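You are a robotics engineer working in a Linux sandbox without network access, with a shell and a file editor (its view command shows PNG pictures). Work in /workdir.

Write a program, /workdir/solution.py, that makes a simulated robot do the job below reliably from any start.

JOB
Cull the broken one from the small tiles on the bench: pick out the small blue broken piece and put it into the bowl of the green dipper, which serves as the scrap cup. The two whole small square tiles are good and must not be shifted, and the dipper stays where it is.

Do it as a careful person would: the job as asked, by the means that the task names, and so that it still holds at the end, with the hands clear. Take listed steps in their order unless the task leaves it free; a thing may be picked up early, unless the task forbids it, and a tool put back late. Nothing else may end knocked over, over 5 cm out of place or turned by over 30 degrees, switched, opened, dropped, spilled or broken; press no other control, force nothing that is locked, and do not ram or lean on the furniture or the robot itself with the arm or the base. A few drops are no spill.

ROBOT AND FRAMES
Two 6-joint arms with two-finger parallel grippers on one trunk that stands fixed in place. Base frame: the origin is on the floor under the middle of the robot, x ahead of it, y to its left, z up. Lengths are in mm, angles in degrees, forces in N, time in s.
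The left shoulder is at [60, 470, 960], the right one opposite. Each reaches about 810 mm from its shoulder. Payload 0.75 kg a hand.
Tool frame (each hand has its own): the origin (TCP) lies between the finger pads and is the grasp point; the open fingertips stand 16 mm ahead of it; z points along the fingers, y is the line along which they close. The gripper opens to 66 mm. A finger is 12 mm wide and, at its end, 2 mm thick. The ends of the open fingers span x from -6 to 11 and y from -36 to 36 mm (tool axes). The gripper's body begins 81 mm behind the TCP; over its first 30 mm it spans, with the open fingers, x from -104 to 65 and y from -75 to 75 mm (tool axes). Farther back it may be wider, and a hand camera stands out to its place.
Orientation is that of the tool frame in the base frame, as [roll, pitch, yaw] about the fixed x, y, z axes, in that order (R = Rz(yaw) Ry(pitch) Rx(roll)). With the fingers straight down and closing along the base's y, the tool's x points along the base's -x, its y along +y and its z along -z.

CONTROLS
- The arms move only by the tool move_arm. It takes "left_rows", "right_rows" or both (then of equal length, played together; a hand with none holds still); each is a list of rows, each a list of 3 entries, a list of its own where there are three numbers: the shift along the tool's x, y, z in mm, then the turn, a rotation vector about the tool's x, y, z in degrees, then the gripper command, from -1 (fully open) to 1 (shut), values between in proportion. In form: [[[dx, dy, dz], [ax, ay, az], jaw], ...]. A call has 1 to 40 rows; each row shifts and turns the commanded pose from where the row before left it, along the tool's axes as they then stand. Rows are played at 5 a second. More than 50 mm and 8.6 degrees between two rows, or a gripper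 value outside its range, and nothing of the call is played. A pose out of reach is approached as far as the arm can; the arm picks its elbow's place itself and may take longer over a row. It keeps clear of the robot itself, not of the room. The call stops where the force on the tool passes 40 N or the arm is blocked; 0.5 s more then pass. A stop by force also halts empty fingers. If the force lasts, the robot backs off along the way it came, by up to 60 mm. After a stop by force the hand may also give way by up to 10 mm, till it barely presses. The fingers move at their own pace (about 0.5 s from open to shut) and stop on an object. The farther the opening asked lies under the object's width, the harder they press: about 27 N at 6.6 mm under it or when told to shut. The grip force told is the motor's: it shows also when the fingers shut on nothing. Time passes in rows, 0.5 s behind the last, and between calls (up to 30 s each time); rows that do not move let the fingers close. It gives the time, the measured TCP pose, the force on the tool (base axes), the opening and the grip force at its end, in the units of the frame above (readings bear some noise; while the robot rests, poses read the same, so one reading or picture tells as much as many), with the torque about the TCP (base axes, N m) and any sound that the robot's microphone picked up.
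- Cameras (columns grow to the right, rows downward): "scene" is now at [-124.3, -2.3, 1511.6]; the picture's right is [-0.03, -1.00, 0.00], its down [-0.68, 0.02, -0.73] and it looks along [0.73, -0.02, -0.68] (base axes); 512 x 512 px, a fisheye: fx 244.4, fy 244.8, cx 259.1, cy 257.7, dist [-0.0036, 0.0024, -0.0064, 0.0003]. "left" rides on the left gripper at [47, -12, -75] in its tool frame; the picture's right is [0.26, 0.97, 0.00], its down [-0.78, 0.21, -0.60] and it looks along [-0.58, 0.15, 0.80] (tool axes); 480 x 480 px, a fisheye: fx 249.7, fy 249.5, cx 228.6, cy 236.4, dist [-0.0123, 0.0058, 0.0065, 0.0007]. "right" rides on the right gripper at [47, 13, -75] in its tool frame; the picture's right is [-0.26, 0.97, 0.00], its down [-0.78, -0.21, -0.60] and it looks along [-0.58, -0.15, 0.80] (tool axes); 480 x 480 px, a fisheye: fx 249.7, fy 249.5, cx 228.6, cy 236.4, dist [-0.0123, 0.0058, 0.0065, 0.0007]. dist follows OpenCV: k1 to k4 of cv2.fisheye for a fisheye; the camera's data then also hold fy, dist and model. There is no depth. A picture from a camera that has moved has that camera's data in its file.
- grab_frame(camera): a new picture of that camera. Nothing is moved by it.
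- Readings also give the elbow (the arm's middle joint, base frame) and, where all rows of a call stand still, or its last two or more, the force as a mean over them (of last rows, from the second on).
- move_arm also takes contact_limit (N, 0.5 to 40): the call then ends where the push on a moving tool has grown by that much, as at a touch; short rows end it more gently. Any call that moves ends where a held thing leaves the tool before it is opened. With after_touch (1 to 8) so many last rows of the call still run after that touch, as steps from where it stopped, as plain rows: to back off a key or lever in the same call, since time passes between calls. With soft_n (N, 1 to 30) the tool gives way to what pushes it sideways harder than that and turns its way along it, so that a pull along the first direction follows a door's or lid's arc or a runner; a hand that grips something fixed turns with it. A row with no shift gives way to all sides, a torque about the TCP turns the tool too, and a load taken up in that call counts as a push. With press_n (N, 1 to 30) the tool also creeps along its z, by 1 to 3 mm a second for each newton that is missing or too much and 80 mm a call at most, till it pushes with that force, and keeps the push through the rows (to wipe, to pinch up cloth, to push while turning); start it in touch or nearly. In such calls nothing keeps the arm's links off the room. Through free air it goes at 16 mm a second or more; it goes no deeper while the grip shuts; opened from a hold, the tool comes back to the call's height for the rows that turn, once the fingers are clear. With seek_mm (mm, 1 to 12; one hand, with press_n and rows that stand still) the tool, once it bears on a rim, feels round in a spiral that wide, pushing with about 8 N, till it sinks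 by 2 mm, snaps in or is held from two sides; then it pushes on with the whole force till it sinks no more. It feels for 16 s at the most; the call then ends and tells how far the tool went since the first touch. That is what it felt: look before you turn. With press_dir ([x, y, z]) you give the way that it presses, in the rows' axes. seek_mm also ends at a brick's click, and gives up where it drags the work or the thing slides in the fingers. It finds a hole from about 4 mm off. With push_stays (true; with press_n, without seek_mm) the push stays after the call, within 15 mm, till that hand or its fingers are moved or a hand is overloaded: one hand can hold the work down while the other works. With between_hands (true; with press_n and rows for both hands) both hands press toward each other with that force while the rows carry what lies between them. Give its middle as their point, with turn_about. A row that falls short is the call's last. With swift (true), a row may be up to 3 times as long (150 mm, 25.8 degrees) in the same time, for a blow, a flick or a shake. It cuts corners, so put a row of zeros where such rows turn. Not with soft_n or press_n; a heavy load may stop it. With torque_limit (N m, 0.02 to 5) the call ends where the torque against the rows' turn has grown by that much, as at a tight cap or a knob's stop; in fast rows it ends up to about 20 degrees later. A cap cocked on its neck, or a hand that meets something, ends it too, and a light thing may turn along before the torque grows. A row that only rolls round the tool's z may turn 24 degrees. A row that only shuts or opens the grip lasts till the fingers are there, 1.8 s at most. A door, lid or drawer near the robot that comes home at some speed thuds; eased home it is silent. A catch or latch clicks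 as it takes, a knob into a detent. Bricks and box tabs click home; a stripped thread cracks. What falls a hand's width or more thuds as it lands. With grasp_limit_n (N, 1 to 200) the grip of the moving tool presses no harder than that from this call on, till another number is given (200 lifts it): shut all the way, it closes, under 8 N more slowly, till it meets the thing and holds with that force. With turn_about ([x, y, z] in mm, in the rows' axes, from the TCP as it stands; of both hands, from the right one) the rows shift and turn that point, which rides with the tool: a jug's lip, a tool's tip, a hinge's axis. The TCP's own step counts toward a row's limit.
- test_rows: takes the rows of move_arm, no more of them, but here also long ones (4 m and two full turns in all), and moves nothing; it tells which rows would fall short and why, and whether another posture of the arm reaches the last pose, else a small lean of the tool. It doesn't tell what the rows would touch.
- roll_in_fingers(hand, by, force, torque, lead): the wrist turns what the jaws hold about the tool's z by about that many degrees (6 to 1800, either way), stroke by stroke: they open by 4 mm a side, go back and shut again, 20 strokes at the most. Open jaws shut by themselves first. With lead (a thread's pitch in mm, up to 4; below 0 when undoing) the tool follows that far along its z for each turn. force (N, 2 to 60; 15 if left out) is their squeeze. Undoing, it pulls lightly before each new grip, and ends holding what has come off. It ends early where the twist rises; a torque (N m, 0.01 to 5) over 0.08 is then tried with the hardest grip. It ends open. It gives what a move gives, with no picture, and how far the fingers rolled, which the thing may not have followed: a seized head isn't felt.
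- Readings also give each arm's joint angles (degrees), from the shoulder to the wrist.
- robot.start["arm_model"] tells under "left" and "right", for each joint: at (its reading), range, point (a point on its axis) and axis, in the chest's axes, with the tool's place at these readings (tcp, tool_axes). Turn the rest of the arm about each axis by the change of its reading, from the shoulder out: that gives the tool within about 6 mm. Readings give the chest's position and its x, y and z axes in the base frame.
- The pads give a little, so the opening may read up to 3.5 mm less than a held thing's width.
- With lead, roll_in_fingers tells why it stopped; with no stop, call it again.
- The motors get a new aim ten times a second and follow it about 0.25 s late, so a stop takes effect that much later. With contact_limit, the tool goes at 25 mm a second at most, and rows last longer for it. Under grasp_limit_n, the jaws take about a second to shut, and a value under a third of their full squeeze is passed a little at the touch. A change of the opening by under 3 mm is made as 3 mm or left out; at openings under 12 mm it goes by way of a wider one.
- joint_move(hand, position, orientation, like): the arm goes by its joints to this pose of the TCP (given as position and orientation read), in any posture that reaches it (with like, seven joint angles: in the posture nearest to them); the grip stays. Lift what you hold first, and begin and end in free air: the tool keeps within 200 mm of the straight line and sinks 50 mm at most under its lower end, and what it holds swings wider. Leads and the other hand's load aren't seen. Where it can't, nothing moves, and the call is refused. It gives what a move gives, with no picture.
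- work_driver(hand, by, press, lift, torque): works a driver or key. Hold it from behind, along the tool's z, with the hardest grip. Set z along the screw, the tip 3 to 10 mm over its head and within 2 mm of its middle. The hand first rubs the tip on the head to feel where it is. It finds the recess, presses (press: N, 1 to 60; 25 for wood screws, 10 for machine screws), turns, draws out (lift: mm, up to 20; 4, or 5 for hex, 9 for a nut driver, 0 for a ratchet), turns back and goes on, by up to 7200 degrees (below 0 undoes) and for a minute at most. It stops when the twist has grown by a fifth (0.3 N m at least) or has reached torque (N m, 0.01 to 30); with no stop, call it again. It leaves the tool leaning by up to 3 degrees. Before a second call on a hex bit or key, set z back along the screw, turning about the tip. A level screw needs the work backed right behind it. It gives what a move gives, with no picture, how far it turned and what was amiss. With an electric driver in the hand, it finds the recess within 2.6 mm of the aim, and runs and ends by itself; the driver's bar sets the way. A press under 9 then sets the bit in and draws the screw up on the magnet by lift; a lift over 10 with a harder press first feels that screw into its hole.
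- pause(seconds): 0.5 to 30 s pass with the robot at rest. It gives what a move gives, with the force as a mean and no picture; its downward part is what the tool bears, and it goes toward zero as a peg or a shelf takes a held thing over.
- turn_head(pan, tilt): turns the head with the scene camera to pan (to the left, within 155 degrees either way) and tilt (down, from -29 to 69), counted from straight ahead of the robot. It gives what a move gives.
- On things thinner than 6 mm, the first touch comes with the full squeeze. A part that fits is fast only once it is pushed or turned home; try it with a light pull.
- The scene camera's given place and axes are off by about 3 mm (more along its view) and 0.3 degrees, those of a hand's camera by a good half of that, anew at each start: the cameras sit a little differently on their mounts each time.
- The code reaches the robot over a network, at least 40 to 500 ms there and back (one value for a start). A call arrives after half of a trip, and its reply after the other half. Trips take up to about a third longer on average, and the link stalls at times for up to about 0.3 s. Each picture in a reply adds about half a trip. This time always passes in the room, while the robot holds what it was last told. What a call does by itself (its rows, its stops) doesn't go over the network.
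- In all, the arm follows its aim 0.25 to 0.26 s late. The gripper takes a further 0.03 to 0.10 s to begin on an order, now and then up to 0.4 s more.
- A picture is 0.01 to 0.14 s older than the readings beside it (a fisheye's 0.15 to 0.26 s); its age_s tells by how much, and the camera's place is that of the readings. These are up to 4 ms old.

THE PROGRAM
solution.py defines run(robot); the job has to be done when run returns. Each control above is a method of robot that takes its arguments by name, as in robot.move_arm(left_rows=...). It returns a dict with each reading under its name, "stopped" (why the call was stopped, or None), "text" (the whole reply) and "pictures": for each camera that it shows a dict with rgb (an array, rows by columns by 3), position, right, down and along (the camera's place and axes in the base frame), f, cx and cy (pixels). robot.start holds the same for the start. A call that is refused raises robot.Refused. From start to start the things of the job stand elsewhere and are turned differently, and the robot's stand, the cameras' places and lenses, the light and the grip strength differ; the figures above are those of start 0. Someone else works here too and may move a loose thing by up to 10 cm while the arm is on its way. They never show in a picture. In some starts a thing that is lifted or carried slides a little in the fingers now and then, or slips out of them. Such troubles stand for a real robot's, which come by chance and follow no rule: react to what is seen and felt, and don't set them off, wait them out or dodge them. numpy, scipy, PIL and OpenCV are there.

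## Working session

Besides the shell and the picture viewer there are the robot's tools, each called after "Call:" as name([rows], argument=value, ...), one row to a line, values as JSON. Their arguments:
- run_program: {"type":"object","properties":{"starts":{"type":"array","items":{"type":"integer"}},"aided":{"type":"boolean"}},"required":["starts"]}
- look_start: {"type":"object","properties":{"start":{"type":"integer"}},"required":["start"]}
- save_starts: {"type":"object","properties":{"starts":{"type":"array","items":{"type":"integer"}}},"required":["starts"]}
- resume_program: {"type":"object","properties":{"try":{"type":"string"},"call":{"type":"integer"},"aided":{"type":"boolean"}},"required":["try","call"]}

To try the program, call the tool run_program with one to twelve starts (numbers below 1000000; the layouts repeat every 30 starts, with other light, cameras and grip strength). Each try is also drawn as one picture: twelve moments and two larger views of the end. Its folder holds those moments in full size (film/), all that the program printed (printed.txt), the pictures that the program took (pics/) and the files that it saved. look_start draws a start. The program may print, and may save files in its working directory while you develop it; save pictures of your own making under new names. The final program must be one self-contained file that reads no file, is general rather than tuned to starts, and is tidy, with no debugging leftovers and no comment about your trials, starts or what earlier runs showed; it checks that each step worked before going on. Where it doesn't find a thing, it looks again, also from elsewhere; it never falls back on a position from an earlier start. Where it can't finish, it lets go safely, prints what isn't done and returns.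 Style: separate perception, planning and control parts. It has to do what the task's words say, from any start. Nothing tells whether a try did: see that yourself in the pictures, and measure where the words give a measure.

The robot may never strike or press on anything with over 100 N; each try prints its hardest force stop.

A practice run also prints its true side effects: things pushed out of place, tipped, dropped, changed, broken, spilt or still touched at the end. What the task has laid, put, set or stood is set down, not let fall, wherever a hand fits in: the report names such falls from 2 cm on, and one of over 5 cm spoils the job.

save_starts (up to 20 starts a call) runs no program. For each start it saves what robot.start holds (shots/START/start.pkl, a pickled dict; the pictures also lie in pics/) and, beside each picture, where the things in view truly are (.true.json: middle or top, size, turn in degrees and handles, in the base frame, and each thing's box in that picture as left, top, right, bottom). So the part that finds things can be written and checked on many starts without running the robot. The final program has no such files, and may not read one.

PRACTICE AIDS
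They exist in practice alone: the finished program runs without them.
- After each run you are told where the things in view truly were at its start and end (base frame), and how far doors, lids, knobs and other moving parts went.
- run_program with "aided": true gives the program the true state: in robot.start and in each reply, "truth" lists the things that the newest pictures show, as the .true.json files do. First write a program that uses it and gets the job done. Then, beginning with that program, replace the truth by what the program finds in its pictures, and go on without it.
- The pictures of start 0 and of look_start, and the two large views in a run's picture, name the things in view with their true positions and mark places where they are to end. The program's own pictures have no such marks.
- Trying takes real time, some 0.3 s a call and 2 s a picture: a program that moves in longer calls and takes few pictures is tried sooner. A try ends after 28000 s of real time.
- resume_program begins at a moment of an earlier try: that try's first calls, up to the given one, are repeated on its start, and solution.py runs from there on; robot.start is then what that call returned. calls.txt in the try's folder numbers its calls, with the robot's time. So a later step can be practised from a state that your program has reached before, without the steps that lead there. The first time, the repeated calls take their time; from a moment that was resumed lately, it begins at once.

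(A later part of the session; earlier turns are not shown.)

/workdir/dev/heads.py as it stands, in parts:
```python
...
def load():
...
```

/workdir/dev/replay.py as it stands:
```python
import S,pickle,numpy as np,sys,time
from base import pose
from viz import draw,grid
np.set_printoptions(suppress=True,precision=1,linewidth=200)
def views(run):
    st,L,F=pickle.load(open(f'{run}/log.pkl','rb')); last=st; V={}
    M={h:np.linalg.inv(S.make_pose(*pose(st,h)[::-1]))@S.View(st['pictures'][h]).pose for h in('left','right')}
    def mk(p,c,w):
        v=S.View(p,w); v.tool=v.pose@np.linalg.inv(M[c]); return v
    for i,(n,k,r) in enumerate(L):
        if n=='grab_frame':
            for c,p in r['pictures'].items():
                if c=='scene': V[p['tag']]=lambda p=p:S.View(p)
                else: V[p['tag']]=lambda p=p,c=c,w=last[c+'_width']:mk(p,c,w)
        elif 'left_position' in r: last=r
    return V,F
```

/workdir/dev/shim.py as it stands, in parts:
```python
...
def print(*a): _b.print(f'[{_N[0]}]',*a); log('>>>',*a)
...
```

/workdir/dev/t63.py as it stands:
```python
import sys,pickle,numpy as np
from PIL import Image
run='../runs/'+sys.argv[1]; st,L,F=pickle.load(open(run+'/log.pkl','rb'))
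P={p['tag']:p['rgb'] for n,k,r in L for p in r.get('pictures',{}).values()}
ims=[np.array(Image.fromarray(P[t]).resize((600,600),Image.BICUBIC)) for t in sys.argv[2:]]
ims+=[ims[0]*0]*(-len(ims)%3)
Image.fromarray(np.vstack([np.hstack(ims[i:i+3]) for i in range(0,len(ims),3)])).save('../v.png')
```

Call:
run_program(starts=[387,390,374,382,362,371,378,377,381,417,383,385])

```text
start 387: the program ran to its end; ended at 168 s after 80 calls; force stops 0; side effects: none; picture: runs/025_start387/film.png
truly, at the start (base frame, mm): broken tile piece middle [503.0, -182.0, 891.0], turned -90.0 degrees; green dipper middle [510.0, -30.0, 871.0], turned -79.0 degrees; small diamond tile middle [500.0, -180.0, 874.0], turned -90.0 degrees; small flower tile middle [500.0, -180.0, 858.0], turned -90.0 degrees; stirring stick middle [610.0, -246.0, 1006.0], turned -115.0 degrees; ladle middle [481.0, 332.0, 973.0], turned 99.0 degrees; grey rag middle [699.0, -313.0, 1017.0], turned -120.0 degrees; slurry basin middle [533.0, 397.0, 959.0], turned -90.0 degrees
truly, at the end (base frame, mm): broken tile piece middle [521.0, 9.0, 876.0], turned 180.0 degrees; green dipper middle [515.0, -31.0, 873.0], turned -84.0 degrees; ladle middle [481.0, 332.0, 973.0], turned 99.0 degrees; small diamond tile middle [500.0, -180.0, 874.0], turned -90.0 degrees; stirring stick middle [610.0, -246.0, 1006.0], turned -115.0 degrees; slurry basin middle [533.0, 397.0, 959.0], turned -90.0 degrees; small flower tile middle [500.0, -180.0, 858.0], turned -90.0 degrees; grey rag middle [699.0, -313.0, 1017.0], turned -120.0 degrees
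[80] The broken piece lies in the dipper's bowl.

start 390: the program ran to its end; ended at 167 s after 83 calls; force stops 0; side effects: none; picture: runs/025_start390/film.png
truly, at the start (base frame, mm): broken tile piece middle [503.0, -132.0, 891.0], turned -90.0 degrees; green dipper middle [552.0, 17.0, 871.0], turned -95.0 degrees; small diamond tile middle [500.0, -130.0, 874.0], turned -90.0 degrees; small flower tile middle [500.0, -130.0, 858.0], turned -90.0 degrees; stirring stick middle [610.0, -196.0, 1006.0], turned -115.0 degrees; ladle middle [481.0, 382.0, 973.0], turned 99.0 degrees; grey rag middle [699.0, -263.0, 1017.0], turned -120.0 degrees
truly, at the end (base frame, mm): broken tile piece middle [557.0, 51.0, 876.0], turned 140.0 degrees; green dipper middle [550.0, 19.0, 871.0], turned -94.0 degrees; ladle middle [481.0, 382.0, 973.0], turned 99.0 degrees; stirring stick middle [610.0, -196.0, 1006.0], turned -115.0 degrees; small diamond tile middle [500.0, -130.0, 874.0], turned -90.0 degrees; slurry basin middle [533.0, 447.0, 959.0], turned -90.0 degrees; small flower tile middle [500.0, -130.0, 858.0], turned -90.0 degrees; grey rag middle [699.0, -263.0, 1017.0], turned -120.0 degrees; wooden lath middle [535.0, -490.0, 858.0], turned -102.0 degrees
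[83] The broken piece lies in the dipper's bowl.

start 374: the program ran to its end; ended at 167 s after 86 calls; force stops 0; side effects: none; picture: runs/025_start374/film.png
truly, at the start (base frame, mm): broken tile piece middle [503.0, -182.0, 891.0], turned -90.0 degrees; green dipper middle [520.0, 14.0, 871.0], turned -45.0 degrees; small diamond tile middle [500.0, -180.0, 874.0], turned -90.0 degrees; stirring stick middle [610.0, -246.0, 1006.0], turned -115.0 degrees; small flower tile middle [500.0, -180.0, 858.0], turned -90.0 degrees; ladle middle [481.0, 332.0, 973.0], turned 99.0 degrees; grey rag middle [699.0, -313.0, 1017.0], turned -120.0 degrees
truly, at the end (base frame, mm): broken tile piece middle [502.0, 49.0, 876.0], turned -156.0 degrees; green dipper middle [519.0, 16.0, 872.0], turned -48.0 degrees; ladle middle [481.0, 332.0, 973.0], turned 99.0 degrees; stirring stick middle [610.0, -246.0, 1006.0], turned -115.0 degrees; slurry basin middle [533.0, 397.0, 959.0], turned -90.0 degrees; small diamond tile middle [500.0, -180.0, 874.0], turned -90.0 degrees; small flower tile middle [500.0, -180.0, 858.0], turned -90.0 degrees; grey rag middle [699.0, -313.0, 1017.0], turned -120.0 degrees
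[86] The broken piece lies in the dipper's bowl.

start 382: the program ran to its end; ended at 145 s after 76 calls; force stops 0; side effects: green dipper was pushed out of place; picture: runs/025_start382/film.png
truly, at the start (base frame, mm): broken tile piece middle [503.0, -133.0, 891.0], turned -90.0 degrees; green dipper middle [519.0, 29.0, 871.0], turned -44.0 degrees; small diamond tile middle [500.0, -130.0, 874.0], turned -90.0 degrees; small flower tile middle [500.0, -130.0, 858.0], turned -90.0 degrees; stirring stick middle [610.0, -197.0, 1006.0], turned -115.0 degrees; ladle middle [481.0, 381.0, 973.0], turned 99.0 degrees
truly, at the end (base frame, mm): broken tile piece middle [482.0, 73.0, 868.0], turned -69.0 degrees; green dipper middle [509.0, 35.0, 883.0], turned -43.0 degrees; ladle middle [481.0, 381.0, 973.0], turned 99.0 degrees; stirring stick middle [610.0, -197.0, 1006.0], turned -115.0 degrees; slurry basin middle [533.0, 447.0, 959.0], turned -90.0 degrees; small diamond tile middle [500.0, -130.0, 874.0], turned -90.0 degrees; small flower tile middle [500.0, -130.0, 858.0], turned -90.0 degrees; wooden lath middle [535.0, -490.0, 858.0], turned -102.0 degrees; grey rag middle [699.0, -264.0, 1017.0], turned -120.0 degrees
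[76] The broken piece lies in the dipper's bowl.

start 362: the program ran to its end; ended at 156 s after 80 calls; force stops 0; side effects: none; picture: runs/025_start362/film.png
truly, at the start (base frame, mm): broken tile piece middle [553.0, -132.0, 891.0], turned -90.0 degrees; green dipper middle [547.0, 103.0, 871.0], turned 81.0 degrees; small diamond tile middle [550.0, -130.0, 874.0], turned -90.0 degrees; small flower tile middle [550.0, -130.0, 858.0], turned -90.0 degrees; stirring stick middle [660.0, -196.0, 1006.0], turned -115.0 degrees; ladle middle [531.0, 382.0, 973.0], turned 99.0 degrees
truly, at the end (base frame, mm): broken tile piece middle [550.0, 71.0, 876.0], turned -148.0 degrees; green dipper middle [549.0, 103.0, 871.0], turned 85.0 degrees; ladle middle [531.0, 382.0, 973.0], turned 99.0 degrees; small diamond tile middle [550.0, -130.0, 874.0], turned -90.0 degrees; slurry basin middle [583.0, 447.0, 959.0], turned -90.0 degrees; stirring stick middle [660.0, -196.0, 1006.0], turned -115.0 degrees; small flower tile middle [550.0, -130.0, 858.0], turned -90.0 degrees
[80] The broken piece lies in the dipper's bowl.

start 371: the program ran to its end; ended at 172 s after 83 calls; force stops 0; side effects: none; picture: runs/025_start371/film.png
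truly, at the start (base frame, mm): broken tile piece middle [453.0, -183.0, 891.0], turned -90.0 degrees; green dipper middle [483.0, 26.0, 871.0], turned 95.0 degrees; stirring stick middle [560.0, -247.0, 1006.0], turned -115.0 degrees; small diamond tile middle [450.0, -180.0, 874.0], turned -90.0 degrees; small flower tile middle [450.0, -180.0, 858.0], turned -90.0 degrees; grey rag middle [649.0, -314.0, 1017.0], turned -120.0 degrees; wooden lath middle [485.0, -540.0, 858.0], turned -102.0 degrees; round wooden lid middle [700.0, -220.0, 986.0], turned -90.0 degrees; ladle middle [431.0, 332.0, 973.0], turned 99.0 degrees; rusty corner iron middle [708.0, -95.0, 1016.0], turned -78.0 degrees; pink pot middle [800.0, -277.0, 1073.0], turned -90.0 degrees
truly, at the end (base frame, mm): broken tile piece middle [492.0, -6.0, 877.0], turned -129.0 degrees; green dipper middle [486.0, 26.0, 871.0], turned 97.0 degrees; ladle middle [431.0, 332.0, 973.0], turned 99.0 degrees; stirring stick middle [560.0, -247.0, 1006.0], turned -115.0 degrees; slurry basin middle [483.0, 397.0, 959.0], turned -90.0 degrees; small diamond tile middle [450.0, -180.0, 874.0], turned -90.0 degrees; small flower tile middle [450.0, -180.0, 858.0], turned -90.0 degrees; grey rag middle [649.0, -314.0, 1017.0], turned -120.0 degrees; wooden lath middle [485.0, -540.0, 858.0], turned -102.0 degrees; round wooden lid middle [700.0, -220.0, 986.0], turned -90.0 degrees
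[83] The broken piece lies in the dipper's bowl.

start 378: the program ran to its end; ended at 151 s after 77 calls; force stops 0; side effects: none; picture: runs/025_start378/film.png
truly, at the start (base frame, mm): broken tile piece middle [503.0, -133.0, 891.0], turned -90.0 degrees; green dipper middle [485.0, 55.0, 871.0], turned 110.0 degrees; small diamond tile middle [500.0, -130.0, 874.0], turned -90.0 degrees; stirring stick middle [610.0, -197.0, 1006.0], turned -115.0 degrees; small flower tile middle [500.0, -130.0, 858.0], turned -90.0 degrees; ladle middle [481.0, 381.0, 973.0], turned 99.0 degrees; grey rag middle [699.0, -264.0, 1017.0], turned -120.0 degrees
truly, at the end (base frame, mm): broken tile piece middle [504.0, 27.0, 876.0], turned -120.0 degrees; green dipper middle [487.0, 56.0, 871.0], turned 113.0 degrees; ladle middle [481.0, 381.0, 973.0], turned 99.0 degrees; stirring stick middle [610.0, -197.0, 1006.0], turned -115.0 degrees; small diamond tile middle [500.0, -130.0, 874.0], turned -90.0 degrees; slurry basin middle [533.0, 447.0, 959.0], turned -90.0 degrees; small flower tile middle [500.0, -130.0, 858.0], turned -90.0 degrees; wooden lath middle [535.0, -490.0, 858.0], turned -102.0 degrees; grey rag middle [699.0, -264.0, 1017.0], turned -120.0 degrees
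[77] The broken piece lies in the dipper's bowl.

start 377: the program ran to its end; ended at 152 s after 80 calls; force stops 0; side effects: none; picture: runs/025_start377/film.png
truly, at the start (base frame, mm): broken tile piece middle [503.0, -132.0, 891.0], turned -90.0 degrees; green dipper middle [520.0, 106.0, 871.0], turned 105.0 degrees; small diamond tile middle [500.0, -130.0, 874.0], turned -90.0 degrees; small flower tile middle [500.0, -130.0, 858.0], turned -90.0 degrees; stirring stick middle [610.0, -196.0, 1006.0], turned -115.0 degrees; ladle middle [481.0, 382.0, 973.0], turned 99.0 degrees
truly, at the end (base frame, mm): broken tile piece middle [536.0, 74.0, 877.0], turned -124.0 degrees; green dipper middle [521.0, 105.0, 871.0], turned 108.0 degrees; ladle middle [481.0, 382.0, 973.0], turned 99.0 degrees; stirring stick middle [610.0, -196.0, 1006.0], turned -115.0 degrees; slurry basin middle [533.0, 447.0, 959.0], turned -90.0 degrees; small diamond tile middle [500.0, -130.0, 874.0], turned -90.0 degrees; small flower tile middle [500.0, -130.0, 858.0], turned -90.0 degrees; wooden lath middle [535.0, -490.0, 858.0], turned -102.0 degrees; grey rag middle [699.0, -263.0, 1017.0], turned -120.0 degrees
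[80] The broken piece lies in the dipper's bowl.

start 381: the program ran to its end; ended at 190 s after 85 calls; force stops 0; side effects: none; picture: runs/025_start381/film.png
truly, at the start (base frame, mm): broken tile piece middle [453.0, -183.0, 891.0], turned -90.0 degrees; green dipper middle [428.0, 6.0, 871.0], turned 84.0 degrees; stirring stick middle [560.0, -247.0, 1006.0], turned -115.0 degrees; small diamond tile middle [450.0, -180.0, 874.0], turned -90.0 degrees; grey rag middle [649.0, -314.0, 1017.0], turned -120.0 degrees; small flower tile middle [450.0, -180.0, 858.0], turned -90.0 degrees; wooden lath middle [485.0, -540.0, 858.0], turned -102.0 degrees; round wooden lid middle [700.0, -220.0, 986.0], turned -90.0 degrees; ladle middle [431.0, 332.0, 973.0], turned 99.0 degrees; rusty corner iron middle [708.0, -95.0, 1016.0], turned -78.0 degrees; pink pot middle [800.0, -277.0, 1073.0], turned -90.0 degrees; upturned steel tray middle [738.0, -135.0, 912.0], turned -90.0 degrees; slurry basin middle [483.0, 397.0, 959.0], turned -90.0 degrees
truly, at the end (base frame, mm): broken tile piece middle [423.0, -27.0, 877.0], turned -128.0 degrees; green dipper middle [427.0, 5.0, 871.0], turned 84.0 degrees; ladle middle [431.0, 332.0, 973.0], turned 99.0 degrees; slurry basin middle [483.0, 397.0, 959.0], turned -90.0 degrees; stirring stick middle [560.0, -247.0, 1006.0], turned -115.0 degrees; small diamond tile middle [450.0, -180.0, 874.0], turned -90.0 degrees; small flower tile middle [450.0, -180.0, 858.0], turned -90.0 degrees; grey rag middle [649.0, -314.0, 1017.0], turned -120.0 degrees; wooden lath middle [485.0, -540.0, 858.0], turned -102.0 degrees
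[85] The broken piece lies in the dipper's bowl.

start 417: the program ran to its end; ended at 152 s after 78 calls; force stops 0; side effects: none; picture: runs/025_start417/film.png
truly, at the start (base frame, mm): broken tile piece middle [503.0, -182.0, 891.0], turned -90.0 degrees; green dipper middle [510.0, -30.0, 871.0], turned -79.0 degrees; small diamond tile middle [500.0, -180.0, 874.0], turned -90.0 degrees; small flower tile middle [500.0, -180.0, 858.0], turned -90.0 degrees; stirring stick middle [610.0, -246.0, 1006.0], turned -115.0 degrees; ladle middle [481.0, 332.0, 973.0], turned 99.0 degrees; grey rag middle [699.0, -313.0, 1017.0], turned -120.0 degrees
truly, at the end (base frame, mm): broken tile piece middle [518.0, -4.0, 880.0], turned -115.0 degrees; green dipper middle [515.0, -35.0, 872.0], turned -83.0 degrees; ladle middle [481.0, 332.0, 973.0], turned 99.0 degrees; small diamond tile middle [500.0, -180.0, 874.0], turned -90.0 degrees; stirring stick middle [610.0, -246.0, 1006.0], turned -115.0 degrees; slurry basin middle [533.0, 397.0, 959.0], turned -90.0 degrees; small flower tile middle [500.0, -180.0, 858.0], turned -90.0 degrees; grey rag middle [699.0, -313.0, 1017.0], turned -120.0 degrees
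[78] The broken piece lies in the dipper's bowl.

start 383: the program ran to its end; ended at 183 s after 81 calls; force stops 0; side effects: none; picture: runs/025_start383/film.png
truly, at the start (base frame, mm): broken tile piece middle [553.0, -133.0, 891.0], turned -90.0 degrees; green dipper middle [567.0, 110.0, 871.0], turned -4.0 degrees; small diamond tile middle [550.0, -130.0, 874.0], turned -90.0 degrees; small flower tile middle [550.0, -130.0, 858.0], turned -90.0 degrees; stirring stick middle [660.0, -197.0, 1006.0], turned -115.0 degrees; ladle middle [531.0, 381.0, 973.0], turned 99.0 degrees
truly, at the end (base frame, mm): broken tile piece middle [534.0, 115.0, 876.0], turned -126.0 degrees; green dipper middle [568.0, 108.0, 871.0], turned -3.0 degrees; ladle middle [531.0, 381.0, 973.0], turned 99.0 degrees; small diamond tile middle [550.0, -130.0, 874.0], turned -90.0 degrees; stirring stick middle [660.0, -197.0, 1006.0], turned -115.0 degrees; slurry basin middle [583.0, 447.0, 959.0], turned -90.0 degrees; small flower tile middle [550.0, -130.0, 858.0], turned -90.0 degrees
[81] The broken piece lies in the dipper's bowl.

start 385: the program ran to its end; ended at 158 s after 76 calls; force stops 0; side effects: none; picture: runs/025_start385/film.png
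truly, at the start (base frame, mm): broken tile piece middle [553.0, -132.0, 891.0], turned -90.0 degrees; green dipper middle [531.0, 13.0, 865.0], turned -177.0 degrees; small diamond tile middle [550.0, -130.0, 874.0], turned -90.0 degrees; small flower tile middle [550.0, -130.0, 858.0], turned -90.0 degrees; stirring stick middle [660.0, -196.0, 1006.0], turned -115.0 degrees; ladle middle [531.0, 382.0, 973.0], turned 99.0 degrees
truly, at the end (base frame, mm): broken tile piece middle [566.0, 10.0, 877.0], turned 59.0 degrees; green dipper middle [533.0, 14.0, 866.0], turned 179.0 degrees; ladle middle [531.0, 382.0, 973.0], turned 99.0 degrees; small diamond tile middle [550.0, -130.0, 874.0], turned -90.0 degrees; stirring stick middle [660.0, -196.0, 1006.0], turned -115.0 degrees; slurry basin middle [583.0, 447.0, 959.0], turned -90.0 degrees; small flower tile middle [550.0, -130.0, 858.0], turned -90.0 degrees
[76] The broken piece lies in the dipper's bowl.
```

```bash
cd /workdir/dev; python3 t65.py '025_*'; grep -v '^ *peak\|^ *green' ../runs/025_start382/dev.txt | cut -c1-190 | tail -42; python3 t63.py 025_start382 $(grep -o '\[[0-9]*l\] find_bowl' ../runs/025_start382/dev.txt | tail -3 | grep -o '[0-9]*l' | grep '[0-9]')
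```

```text
025_start390   L 0 COM [  2.  -0. -17.] sharp [-10.  -6. -54.] blunt [ 14.  25. -24.] back [12.  7.  8.] heel [ -4. -23.   9.] off-plane  59 facetilt -12 gap 9 tilt 24
025_start362   L 2 COM [ -5.  -0. -23.] sharp [ -8.  20. -56.] blunt [-19. -23. -35.] back [ -5. -18.  -1.] heel [10. 12.  6.] off-plane  62 facetilt  17 gap 7 tilt 20
025_start371   L11 COM [ -4.   1. -24.] sharp [ -6.  21. -57.] blunt [-15. -22. -36.] back [ -4. -17.  -2.] heel [ 9. 14.  6.] off-plane  66 facetilt  15 gap 6 tilt 20
025_start374   L14 COM [ 8.  1. -9.] sharp [ 17. -27. -34.] blunt [ 11.  21. -30.] back [ 2. 24.  6.] heel [ 0. -4. 25.] off-plane  75 facetilt  14 gap 6 tilt 24
025_start377   L17 COM [ -6.  -0. -25.] sharp [-10.  24. -55.] blunt [-15. -23. -40.] back [ -4. -20.  -5.] heel [ 6. 10.  7.] off-plane  70 facetilt  16 gap 6 tilt 23
025_start378   L18 COM [ -6.   1. -26.] sharp [ -8.  25. -56.] blunt [-16. -21. -42.] back [ -5. -19.  -7.] heel [ 6. 10.  5.] off-plane  69 facetilt  16 gap 5 tilt 19
025_start381   L21 COM [ -8.  -1. -28.] sharp [-22.  22. -56.] blunt [-10. -24. -45.] back [  1. -21. -10.] heel [ 1. 10.  4.] off-plane  69 facetilt  19 gap 2 tilt 25
025_start382   L22 COM [  5.   1. -11.] sharp [  4. -27. -38.] blunt [ 15.  20. -29.] back [ 7. 22.  7.] heel [-5. -6. 23.] off-plane  70 facetilt  13 gap 6 tilt 20
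025_start383   L23 COM [  3.   1. -16.] sharp [ -5. -26. -44.] blunt [ 16.  18. -35.] back [11. 22.  0.] heel [-6. -3. 17.] off-plane  61 facetilt  11 gap 7 tilt 18
025_start385   L25 COM [ -7.   1. -22.] sharp [-16. -20. -53.] blunt [-20.  24. -32.] back [-3. 19. -0.] heel [ 11. -12.   6.] off-plane  59 facetilt -25 gap 7 tilt 34
025_start387   L27 COM [ 1. 12. -9.] sharp [ 21.   2. -40.] blunt [ -8.  37. -21.] back [-15.  22.  12.] heel [-2. -8. 20.] off-plane  53 facetilt  22 gap 3 tilt 23
025_start417   L27 COM [ 5. 12. -4.] sharp [ 26.  -3. -34.] blunt [  2.  37. -17.] back [-9. 25. 16.] heel [-1. -7. 26.] off-plane  58 facetilt  24 gap 9 tilt 23
 53 t=100.2 right n=3 [509.0, -43.0, 999.0] F [2.5, 1.4, 1.3] w 65.8 0.0 T0.5 q [ 31  34  66  52  56 -81]   
 54 t=103.0 right n=11 [506.7, -91.9, 1038.1] F [19.3, 10.7, 1.3] w 65.8 0.0 T-0.8 q [ 26  27  71  53  61 -82]   
 55 t=108.3 right n=23 [282.8, -268.9, 1135.4] F [3.5, 0.7, -5.6] w 65.8 0.1 T-1.9 q [ 42  -9  86   1 104  42]   
 56 t=115.5 left n=18 [477.0, 91.0, 1024.3] F [-20.2, 18.5, -11.0] w 17.1 32.9 T-4.1 q [41 37 42  3 89 84]   
   [57l] track_held_piece q=0.94 (array([480.2,  84.4, 997.8]), array([ 4.5,  0.6, -5.5])) [ 1.3 -1.5 -0.3]
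        tilt 20 to -29
   [57l] find_bowl q=0.79 (array([491. ,  45.9, 928.4]), array([ 3. , -9. ,  3.5])) [-0.3 -1.  -0.1]
      plan 11.8 8.2 [ 24.  -4.  78. -89.] [14. 52.]
 58 t=118.0 left n=3 [473.8, 78.7, 1024.2] F [-1.6, 2.7, 1.8] w 17.1 33.3 T0.9 q [42 37 42  4 87 89]   
 59 t=119.8 left n=6 [476.7, 72.9, 1010.7] F [0.0, 0.9, 3.2] w 17.1 33.2 T1.5 q [42 38 43  4 85 90]   
 60 t=121.4 left n=5 [476.6, 71.2, 1007.5] F [5.6, -4.0, 5.8] w 17.1 33.0 T2.6 q [42 38 44  4 84 90]   
   [61l] track_held_piece q=0.94 (array([480.3,  63.8, 981.2]), array([0.2, 0.1, 0. ])) [ 0.8 -0.1 -0.7]
        tilt 20 to -29
   [61l] find_bowl q=0.75 (array([490.9,  46.1, 929.3]), array([-0.1,  0.3,  0.9])) [-0.2 -0.5 -0. ]
      plan 12.2 7.9 [ 25.  -3.  77. -90.] [14. 53.]
      gap 70 miss [ 1.  -0.3  1.3]
 62 t=124.3 left n=7 [482.3, 64.8, 985.8] F [-0.3, 2.1, 2.9] w 17.1 33.6 T1.3 q [43 40 44  4 82 89]   
   [63l] track_held_piece q=0.97 (array([485.9,  57.5, 959.8]), array([ 0., -0.,  0.])) [-0.2 -0.1  0.1]
        tilt 20 to -28
   [63l] find_bowl q=0.67 (array([491. ,  46.7, 928.4]), array([ 0.1,  0.6, -0.9])) [-0.2 -0.5 -0. ]
      plan 12.2 7.9 [ 25.  -4.  77. -89.] [13. 52.]
      gap 45 miss [ 1.  -0.7 -1.4]
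 64 t=127.4 left n=8 [488.1, 58.7, 960.3] F [-3.5, 3.3, 2.8] w 17.1 34.1 T1.3 q [43 42 45  4 79 89]   
   [65l] track_held_piece q=1.00 (array([492.1,  51.7, 933.9]), array([0.3, 0.3, 0. ])) [ 0.6 -0.3  0.3]
        tilt 20 to -29
   [65l] find_bowl q=0.58 (array([491. ,  47.8, 927.6]), array([ 0. ,  1.1, -0.9])) [-0.2 -0.6 -0. ]
      plan 12.2 7.9 [ 26.  -4.  77. -89.] [13. 52.]
      gap 20 miss [ 0.3 -0.5  0.3]
 66 t=130.0 left n=6 [489.8, 56.5, 947.1] F [-14.3, 15.0, -2.0] w 17.1 32.8 T-1.8 q [43 44 45  4 78 89]   
 67 t=131.6 left n=5 [491.5, 54.4, 943.7] F [-14.3, 13.8, -2.4] w 17.1 32.8 T-2.1 q [43 45 44  4 78 89]   
 68 t=133.2 left n=5 [491.8, 53.5, 942.6] F [-6.2, 7.3, -0.6] w 17.1 32.8 T-0.9 q [43 45 44  4 78 89]   
        tilt 20 to -28
   [69l] find_bowl q=0.58 (array([491. ,  48.3, 926.8]), array([ 0. ,  0.5, -0.8])) [-0.3 -0.5 -0. ]
 70 t=134.8 left n=3 [491.9, 53.2, 942.4] F [-3.0, 3.6, 0.9] w 25.2 0.0 T0.1 q [43 45 44  4 78 89]   
 71 t=137.6 left n=11 [477.7, 68.6, 1001.6] F [-0.4, -1.4, -8.5] w 25.2 0.0 T-4.6 q [43 39 43  4 84 89]   
 72 t=139.2 left n=3 [477.4, 69.0, 1009.1] F [-3.8, 2.4, -7.3] w 66.1 0.1 T-3.7 q [43 39 42  4 85 89]   
        tilt 15 to -36
   [73l] find_bowl q=0.88 (array([469.8,  58.4, 925.6]), array([-21.2,  10.6,  -2. ])) [-1.1 -5.9 -0.7]
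      blue 1275
 74 t=143.5 left n=17 [282.9, 269.2, 1137.1] F [9.8, -7.3, 6.5] w 66.1 0.1 T0.2 q [ 42 -10  86   1 104  42]   
   [76s] spot_piece [474.  70. 891.]
>>> The broken piece lies in the dipper's bowl.
```

View /workdir/v.png

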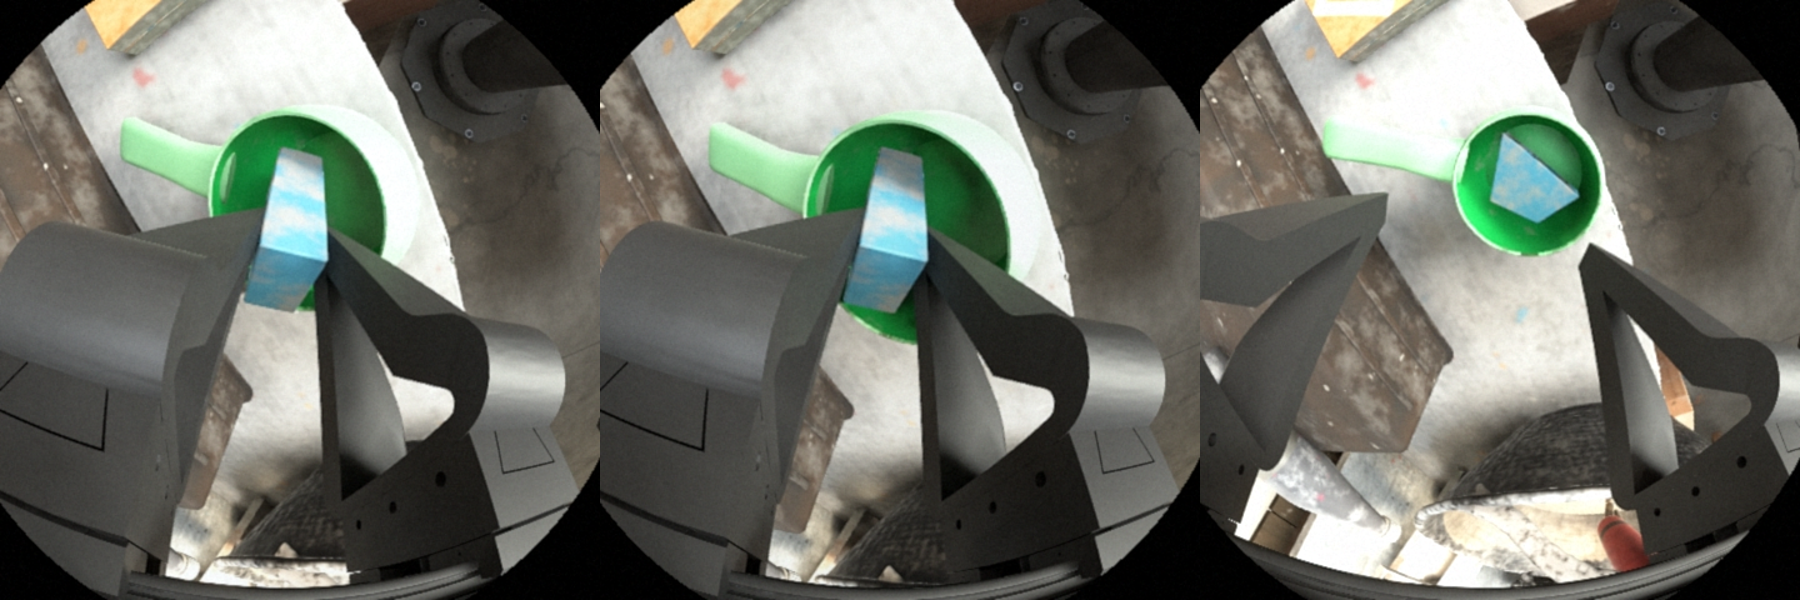

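```bash
cd /workdir/dev; which gcc cc g++ clang tcc; python3 -c "import numba" ; python3 - <<'E'
import json,glob
for s in (22,25,5,3):
    th={t['name']:t for f in glob.glob(f'../shots/{s}/pics/*.true.json') for t in json.load(open(f))['things']}
    print(th['green dipper'])
print(th['broken tile piece'])
E
python3 - <<'E'
import json,glob
o=[]
for s in range(30):
    th={t['name']:t for f in glob.glob(f'/workdir/shots/{s}/pics/*.true.json') for t in json.load(open(f))['things']}
    d=th['green dipper']; o.append((s,d['centre'][2],d['tilt'],d['yaw']))
print(o)
E
```

```text
{'name': 'green dipper', 'centre': [519.0, 29.0, 871.0], 'size': [191.0, 92.0, 66.0], 'yaw': -44.0, 'tilt': 21, 'foot_top_z': [804.0, 938.0], 'box': [115, 221, 204, 284]}
{'name': 'green dipper', 'centre': [531.0, 13.0, 865.0], 'size': [191.0, 92.0, 66.0], 'yaw': -177.0, 'tilt': 32, 'foot_top_z': [782.0, 948.0], 'box': [115, 195, 168, 307]}
{'name': 'green dipper', 'centre': [469.0, 44.0, 862.0], 'size': [191.0, 92.0, 66.0], 'yaw': 172.0, 'tilt': 39, 'foot_top_z': [772.0, 952.0], 'box': [139, 177, 203, 296]}
{'name': 'green dipper', 'centre': [568.0, 57.0, 871.0], 'size': [191.0, 92.0, 66.0], 'yaw': 34.0, 'tilt': 21, 'foot_top_z': [804.0, 938.0], 'box': [111, 248, 182, 316]}
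{'name': 'broken tile piece', 'centre': [553.0, -133.0, 891.0], 'size': [65.0, 46.0, 18.0], 'yaw': -90.0, 'tilt': 0, 'foot_top_z': [882.0, 900.0], 'box': [39, 249, 64, 268]}
[(0, 871.0, 21, -95.0), (1, 871.0, 21, -113.0), (2, 871.0, 21, 81.0), (3, 871.0, 21, 34.0), (4, 871.0, 21, 68.0), (5, 862.0, 39, 172.0), (6, 871.0, 21, -107.0), (7, 871.0, 21, -125.0), (8, 871.0, 21, -62.0), (9, 871.0, 21, 63.0), (10, 871.0, 21, -52.0), (11, 871.0, 21, 95.0), (12, 871.0, 21, 116.0), (13, 871.0, 21, -136.0), (14, 871.0, 21, -45.0), (15, 871.0, 21, 76.0), (16, 871.0, 21, -100.0), (17, 871.0, 21, 105.0), (18, 871.0, 21, 110.0), (19, 871.0, 21, -65.0), (20, 871.0, 21, -74.0), (21, 871.0, 21, 84.0), (22, 871.0, 21, -44.0), (23, 871.0, 21, -4.0), (24, 871.0, 21, 59.0), (25, 865.0, 32, -177.0), (26, 871.0, 21, -90.0), (27, 871.0, 21, -79.0), (28, 871.0, 21, -132.0), (29, 871.0, 21, 54.0)]which: no gcc in (/usr/local/sbin:/usr/local/bin:/usr/sbin:/usr/bin:/sbin:/bin)
which: no cc in (/usr/local/sbin:/usr/local/bin:/usr/sbin:/usr/bin:/sbin:/bin)
which: no g++ in (/usr/local/sbin:/usr/local/bin:/usr/sbin:/usr/bin:/sbin:/bin)
which: no clang in (/usr/local/sbin:/usr/local/bin:/usr/sbin:/usr/bin:/sbin:/bin)
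which: no tcc in (/usr/local/sbin:/usr/local/bin:/usr/sbin:/usr/bin:/sbin:/bin)
Traceback (most recent call last):
  File "<string>", line 1, in <module>
    import numba
ModuleNotFoundError: No module named 'numba'
```

```bash
cd /workdir/dev; ls; wc -l p0_head.py p1_perc.py p2_plan.py p3_ctrl.py; cat build.sh; cat p0_head.py
```

```text
S.py
base.py
build.sh
cam.py
ev.py
ev_A.pkl
ev_B.pkl
ev_C.pkl
ev_D.pkl
evs.py
feas.py
fric.py
grid.py
heads.pkl
heads.py
inject.py
old_p1.py
old_p2.py
old_p3.py
p0_head.py
p1_perc.bak15
p1_perc.bak19
p1_perc.bak20
p1_perc.py
p2_plan.bak13
p2_plan.bak15
p2_plan.bak19
p2_plan.bak20
p2_plan.bak21
p2_plan.py
p3_ctrl.bak13
p3_ctrl.bak15
p3_ctrl.bak19
p3_ctrl.bak20
p3_ctrl.py
refit.pkl
replay.py
shim.py
t1.py
t10.py
t11.py
t12.py
t13.py
t14.py
t15.py
t16.py
t17.py
t18.py
t19.py
t2.py
t20.py
t21.py
t22.py
t23.py
t24.py
t25.py
t26.py
t27.py
t28.py
t29.py
t3.py
t30.py
t31.py
t32.py
t33.py
t34.py
t35.py
t36.py
t37.py
t38.py
t39.py
t4.py
t40.py
t41.py
t42.py
t43.py
t44.py
t45.py
t46.py
t47.py
t48.py
t49.py
t5.py
t50.py
t51.py
t52.py
t53.py
t54.py
t55.py
t56.py
t57.py
t58.py
t59.py
t6.py
t60.py
t61.py
t62.py
t63.py
t64.py
t65.py
t66.py
t67.py
t68.py
t7.py
t8.py
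t9.py
viz.py
  119 p0_head.py
  492 p1_perc.py
  499 p2_plan.py
  465 p3_ctrl.py
 1575 total
cd /workdir/dev; cat p0_head.py p1_perc.py p2_plan.py p3_ctrl.py > S.py
if [ "$1" = final ]; then grep -v '# DEV$' S.py > ../solution.py; else cat S.py shim.py > ../solution.py; fi
if [ "$1" = inject ]; then sed "s/@MODES@/$2/" inject.py >> ../solution.py; fi
python3 -c "import ast;ast.parse(open('../solution.py').read())"
"""Cull the blue broken tile piece into the bowl of the green dipper.

The bowl's mouth is hardly wider than the piece, so a hand that holds the piece by
its edges cannot reach in. One hand therefore lifts it by its edges, the other takes
it over by its faces and lowers it end first to the bottom of the bowl.

Lengths are in mm. A pose is a 4 x 4 matrix, in the base frame unless named otherwise.
"""
import itertools
from dataclasses import dataclass, replace

import cv2
import numpy as np
from scipy.optimize import least_squares, minimize
from scipy.spatial.transform import Rotation

# ----------------------------------------------------------------------------------
# Shapes and geometry
# ----------------------------------------------------------------------------------

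AHEAD, LEFT, UP = np.eye(3)
BENCH_Z = 850.0
TILES_Z = BENCH_Z + 32  # the top of the two stacked tiles
TILE_WIDTH = 100.0

# The piece is a prism. Its frame: the origin is the centre of mass, x runs along the
# long side to the sharp corner, y across to the blunt corner, z through the faces.
PIECE_OUTLINE = np.array([(-30.6, -17.6), (34.7, -17.6), (12.0, 26.0), (-23.0, 15.8)])
PIECE_THICKNESS = 18.0
PIECE_CORNERS = np.array([(x, y, side * PIECE_THICKNESS / 2)
                          for side in (-1, 1) for x, y in PIECE_OUTLINE])
PIECE_SIDES = np.roll(PIECE_OUTLINE, -1, 0) - PIECE_OUTLINE
PIECE_NORMALS = np.array([(0, 0, -1), (0, 0, 1)]
                         + [np.array([dy, -dx, 0]) / np.hypot(dx, dy) for dx, dy in PIECE_SIDES])
PIECE_FACE_DISTANCES = (PIECE_CORNERS @ PIECE_NORMALS.T).max(0)
# Each edge: its two corners and its two faces.
PIECE_EDGES = np.array([edge for i in range(4) for edge in (
    (i, (i + 1) % 4, 0, 2 + i), (4 + i, 4 + (i + 1) % 4, 1, 2 + i), (i, 4 + i, 2 + i, 2 + (i - 1) % 4))])

# The bowl's frame: the origin is the middle of the mouth, z points out of it.
MOUTH_RADIUS = 38.0
CIRCLE = np.array([(np.cos(a), np.sin(a), 0) for a in np.arange(72) * np.pi / 36])
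RIM = MOUTH_RADIUS * CIRCLE
BOWL_RADIUS = 46.0
BOWL_INSIDE = np.array([(38, 0), (42, -14), (44, -30), (43, -44), (38, -55), (32, -60),
                        (24, -63), (0, -63)], float)
BELLY_DEPTH = 32.0
MOUTH_Z = BENCH_Z + 70

FULL_OPENING = 66.0
FINGER_TIP = 16.0
PAD_X = 3.0
CAMERA = np.array([47.0, 0.0, -75.0])


def finger_section(back):
    """A finger's half width and thickness, this far behind its tip."""
    return 6 + 0.22 * back, np.minimum(2 + 0.38 * back, 22)


def unit(v):
    v = np.asarray(v, float)
    return v / (np.linalg.norm(v, axis=-1, keepdims=True) + 1e-12)


def make_pose(rotation=np.eye(3), position=(0, 0, 0)):
    pose = np.eye(4)
    pose[:3, :3], pose[:3, 3] = rotation, position
    return pose


def axes_from(z, x):
    """The rotation with this z axis whose x axis is as near to x as can be."""
    z = unit(z)
    y = unit(np.cross(z, x))
    return np.column_stack([np.cross(y, z), y, z])


def turn(vector):
    return Rotation.from_rotvec(vector).as_matrix()


def turn_between(a, b):
    """The rotation vector, in base axes, that takes pose a's axes to pose b's."""
    return Rotation.from_matrix(b[:3, :3] @ a[:3, :3].T).as_rotvec()


def degrees_between(a, b):
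    return np.degrees(np.linalg.norm(turn_between(a, b)))


def turn_onto(a, b):
    """The smallest rotation vector that takes direction a to direction b."""
    return unit(np.cross(a, b)) * angle_between(a, b)


def nudged(pose, shift=(0, 0, 0), rotation=(0, 0, 0)):
    """The pose shifted, and turned about its own origin, along the base axes."""
    return make_pose(turn(rotation) @ pose[:3, :3], pose[:3, 3] + shift)


def transform(pose, points):
    return np.asarray(points, float) @ pose[:3, :3].T + pose[:3, 3]


def angle_between(a, b):
    return np.arccos(np.clip(unit(a) @ unit(b), -1, 1))


def distance(a, b):
    return np.linalg.norm(a[:3, 3] - b[:3, 3])


def levelled(piece):
    """The pose of a resting piece, without the slight tilt that comes of the camera's error."""
    down = piece[:3, :3] @ PIECE_NORMALS[(PIECE_NORMALS @ piece[2, :3]).argmin()]
    return nudged(piece, rotation=turn_onto(down, -UP)) if angle_between(down, -UP) < 0.22 else piece
```

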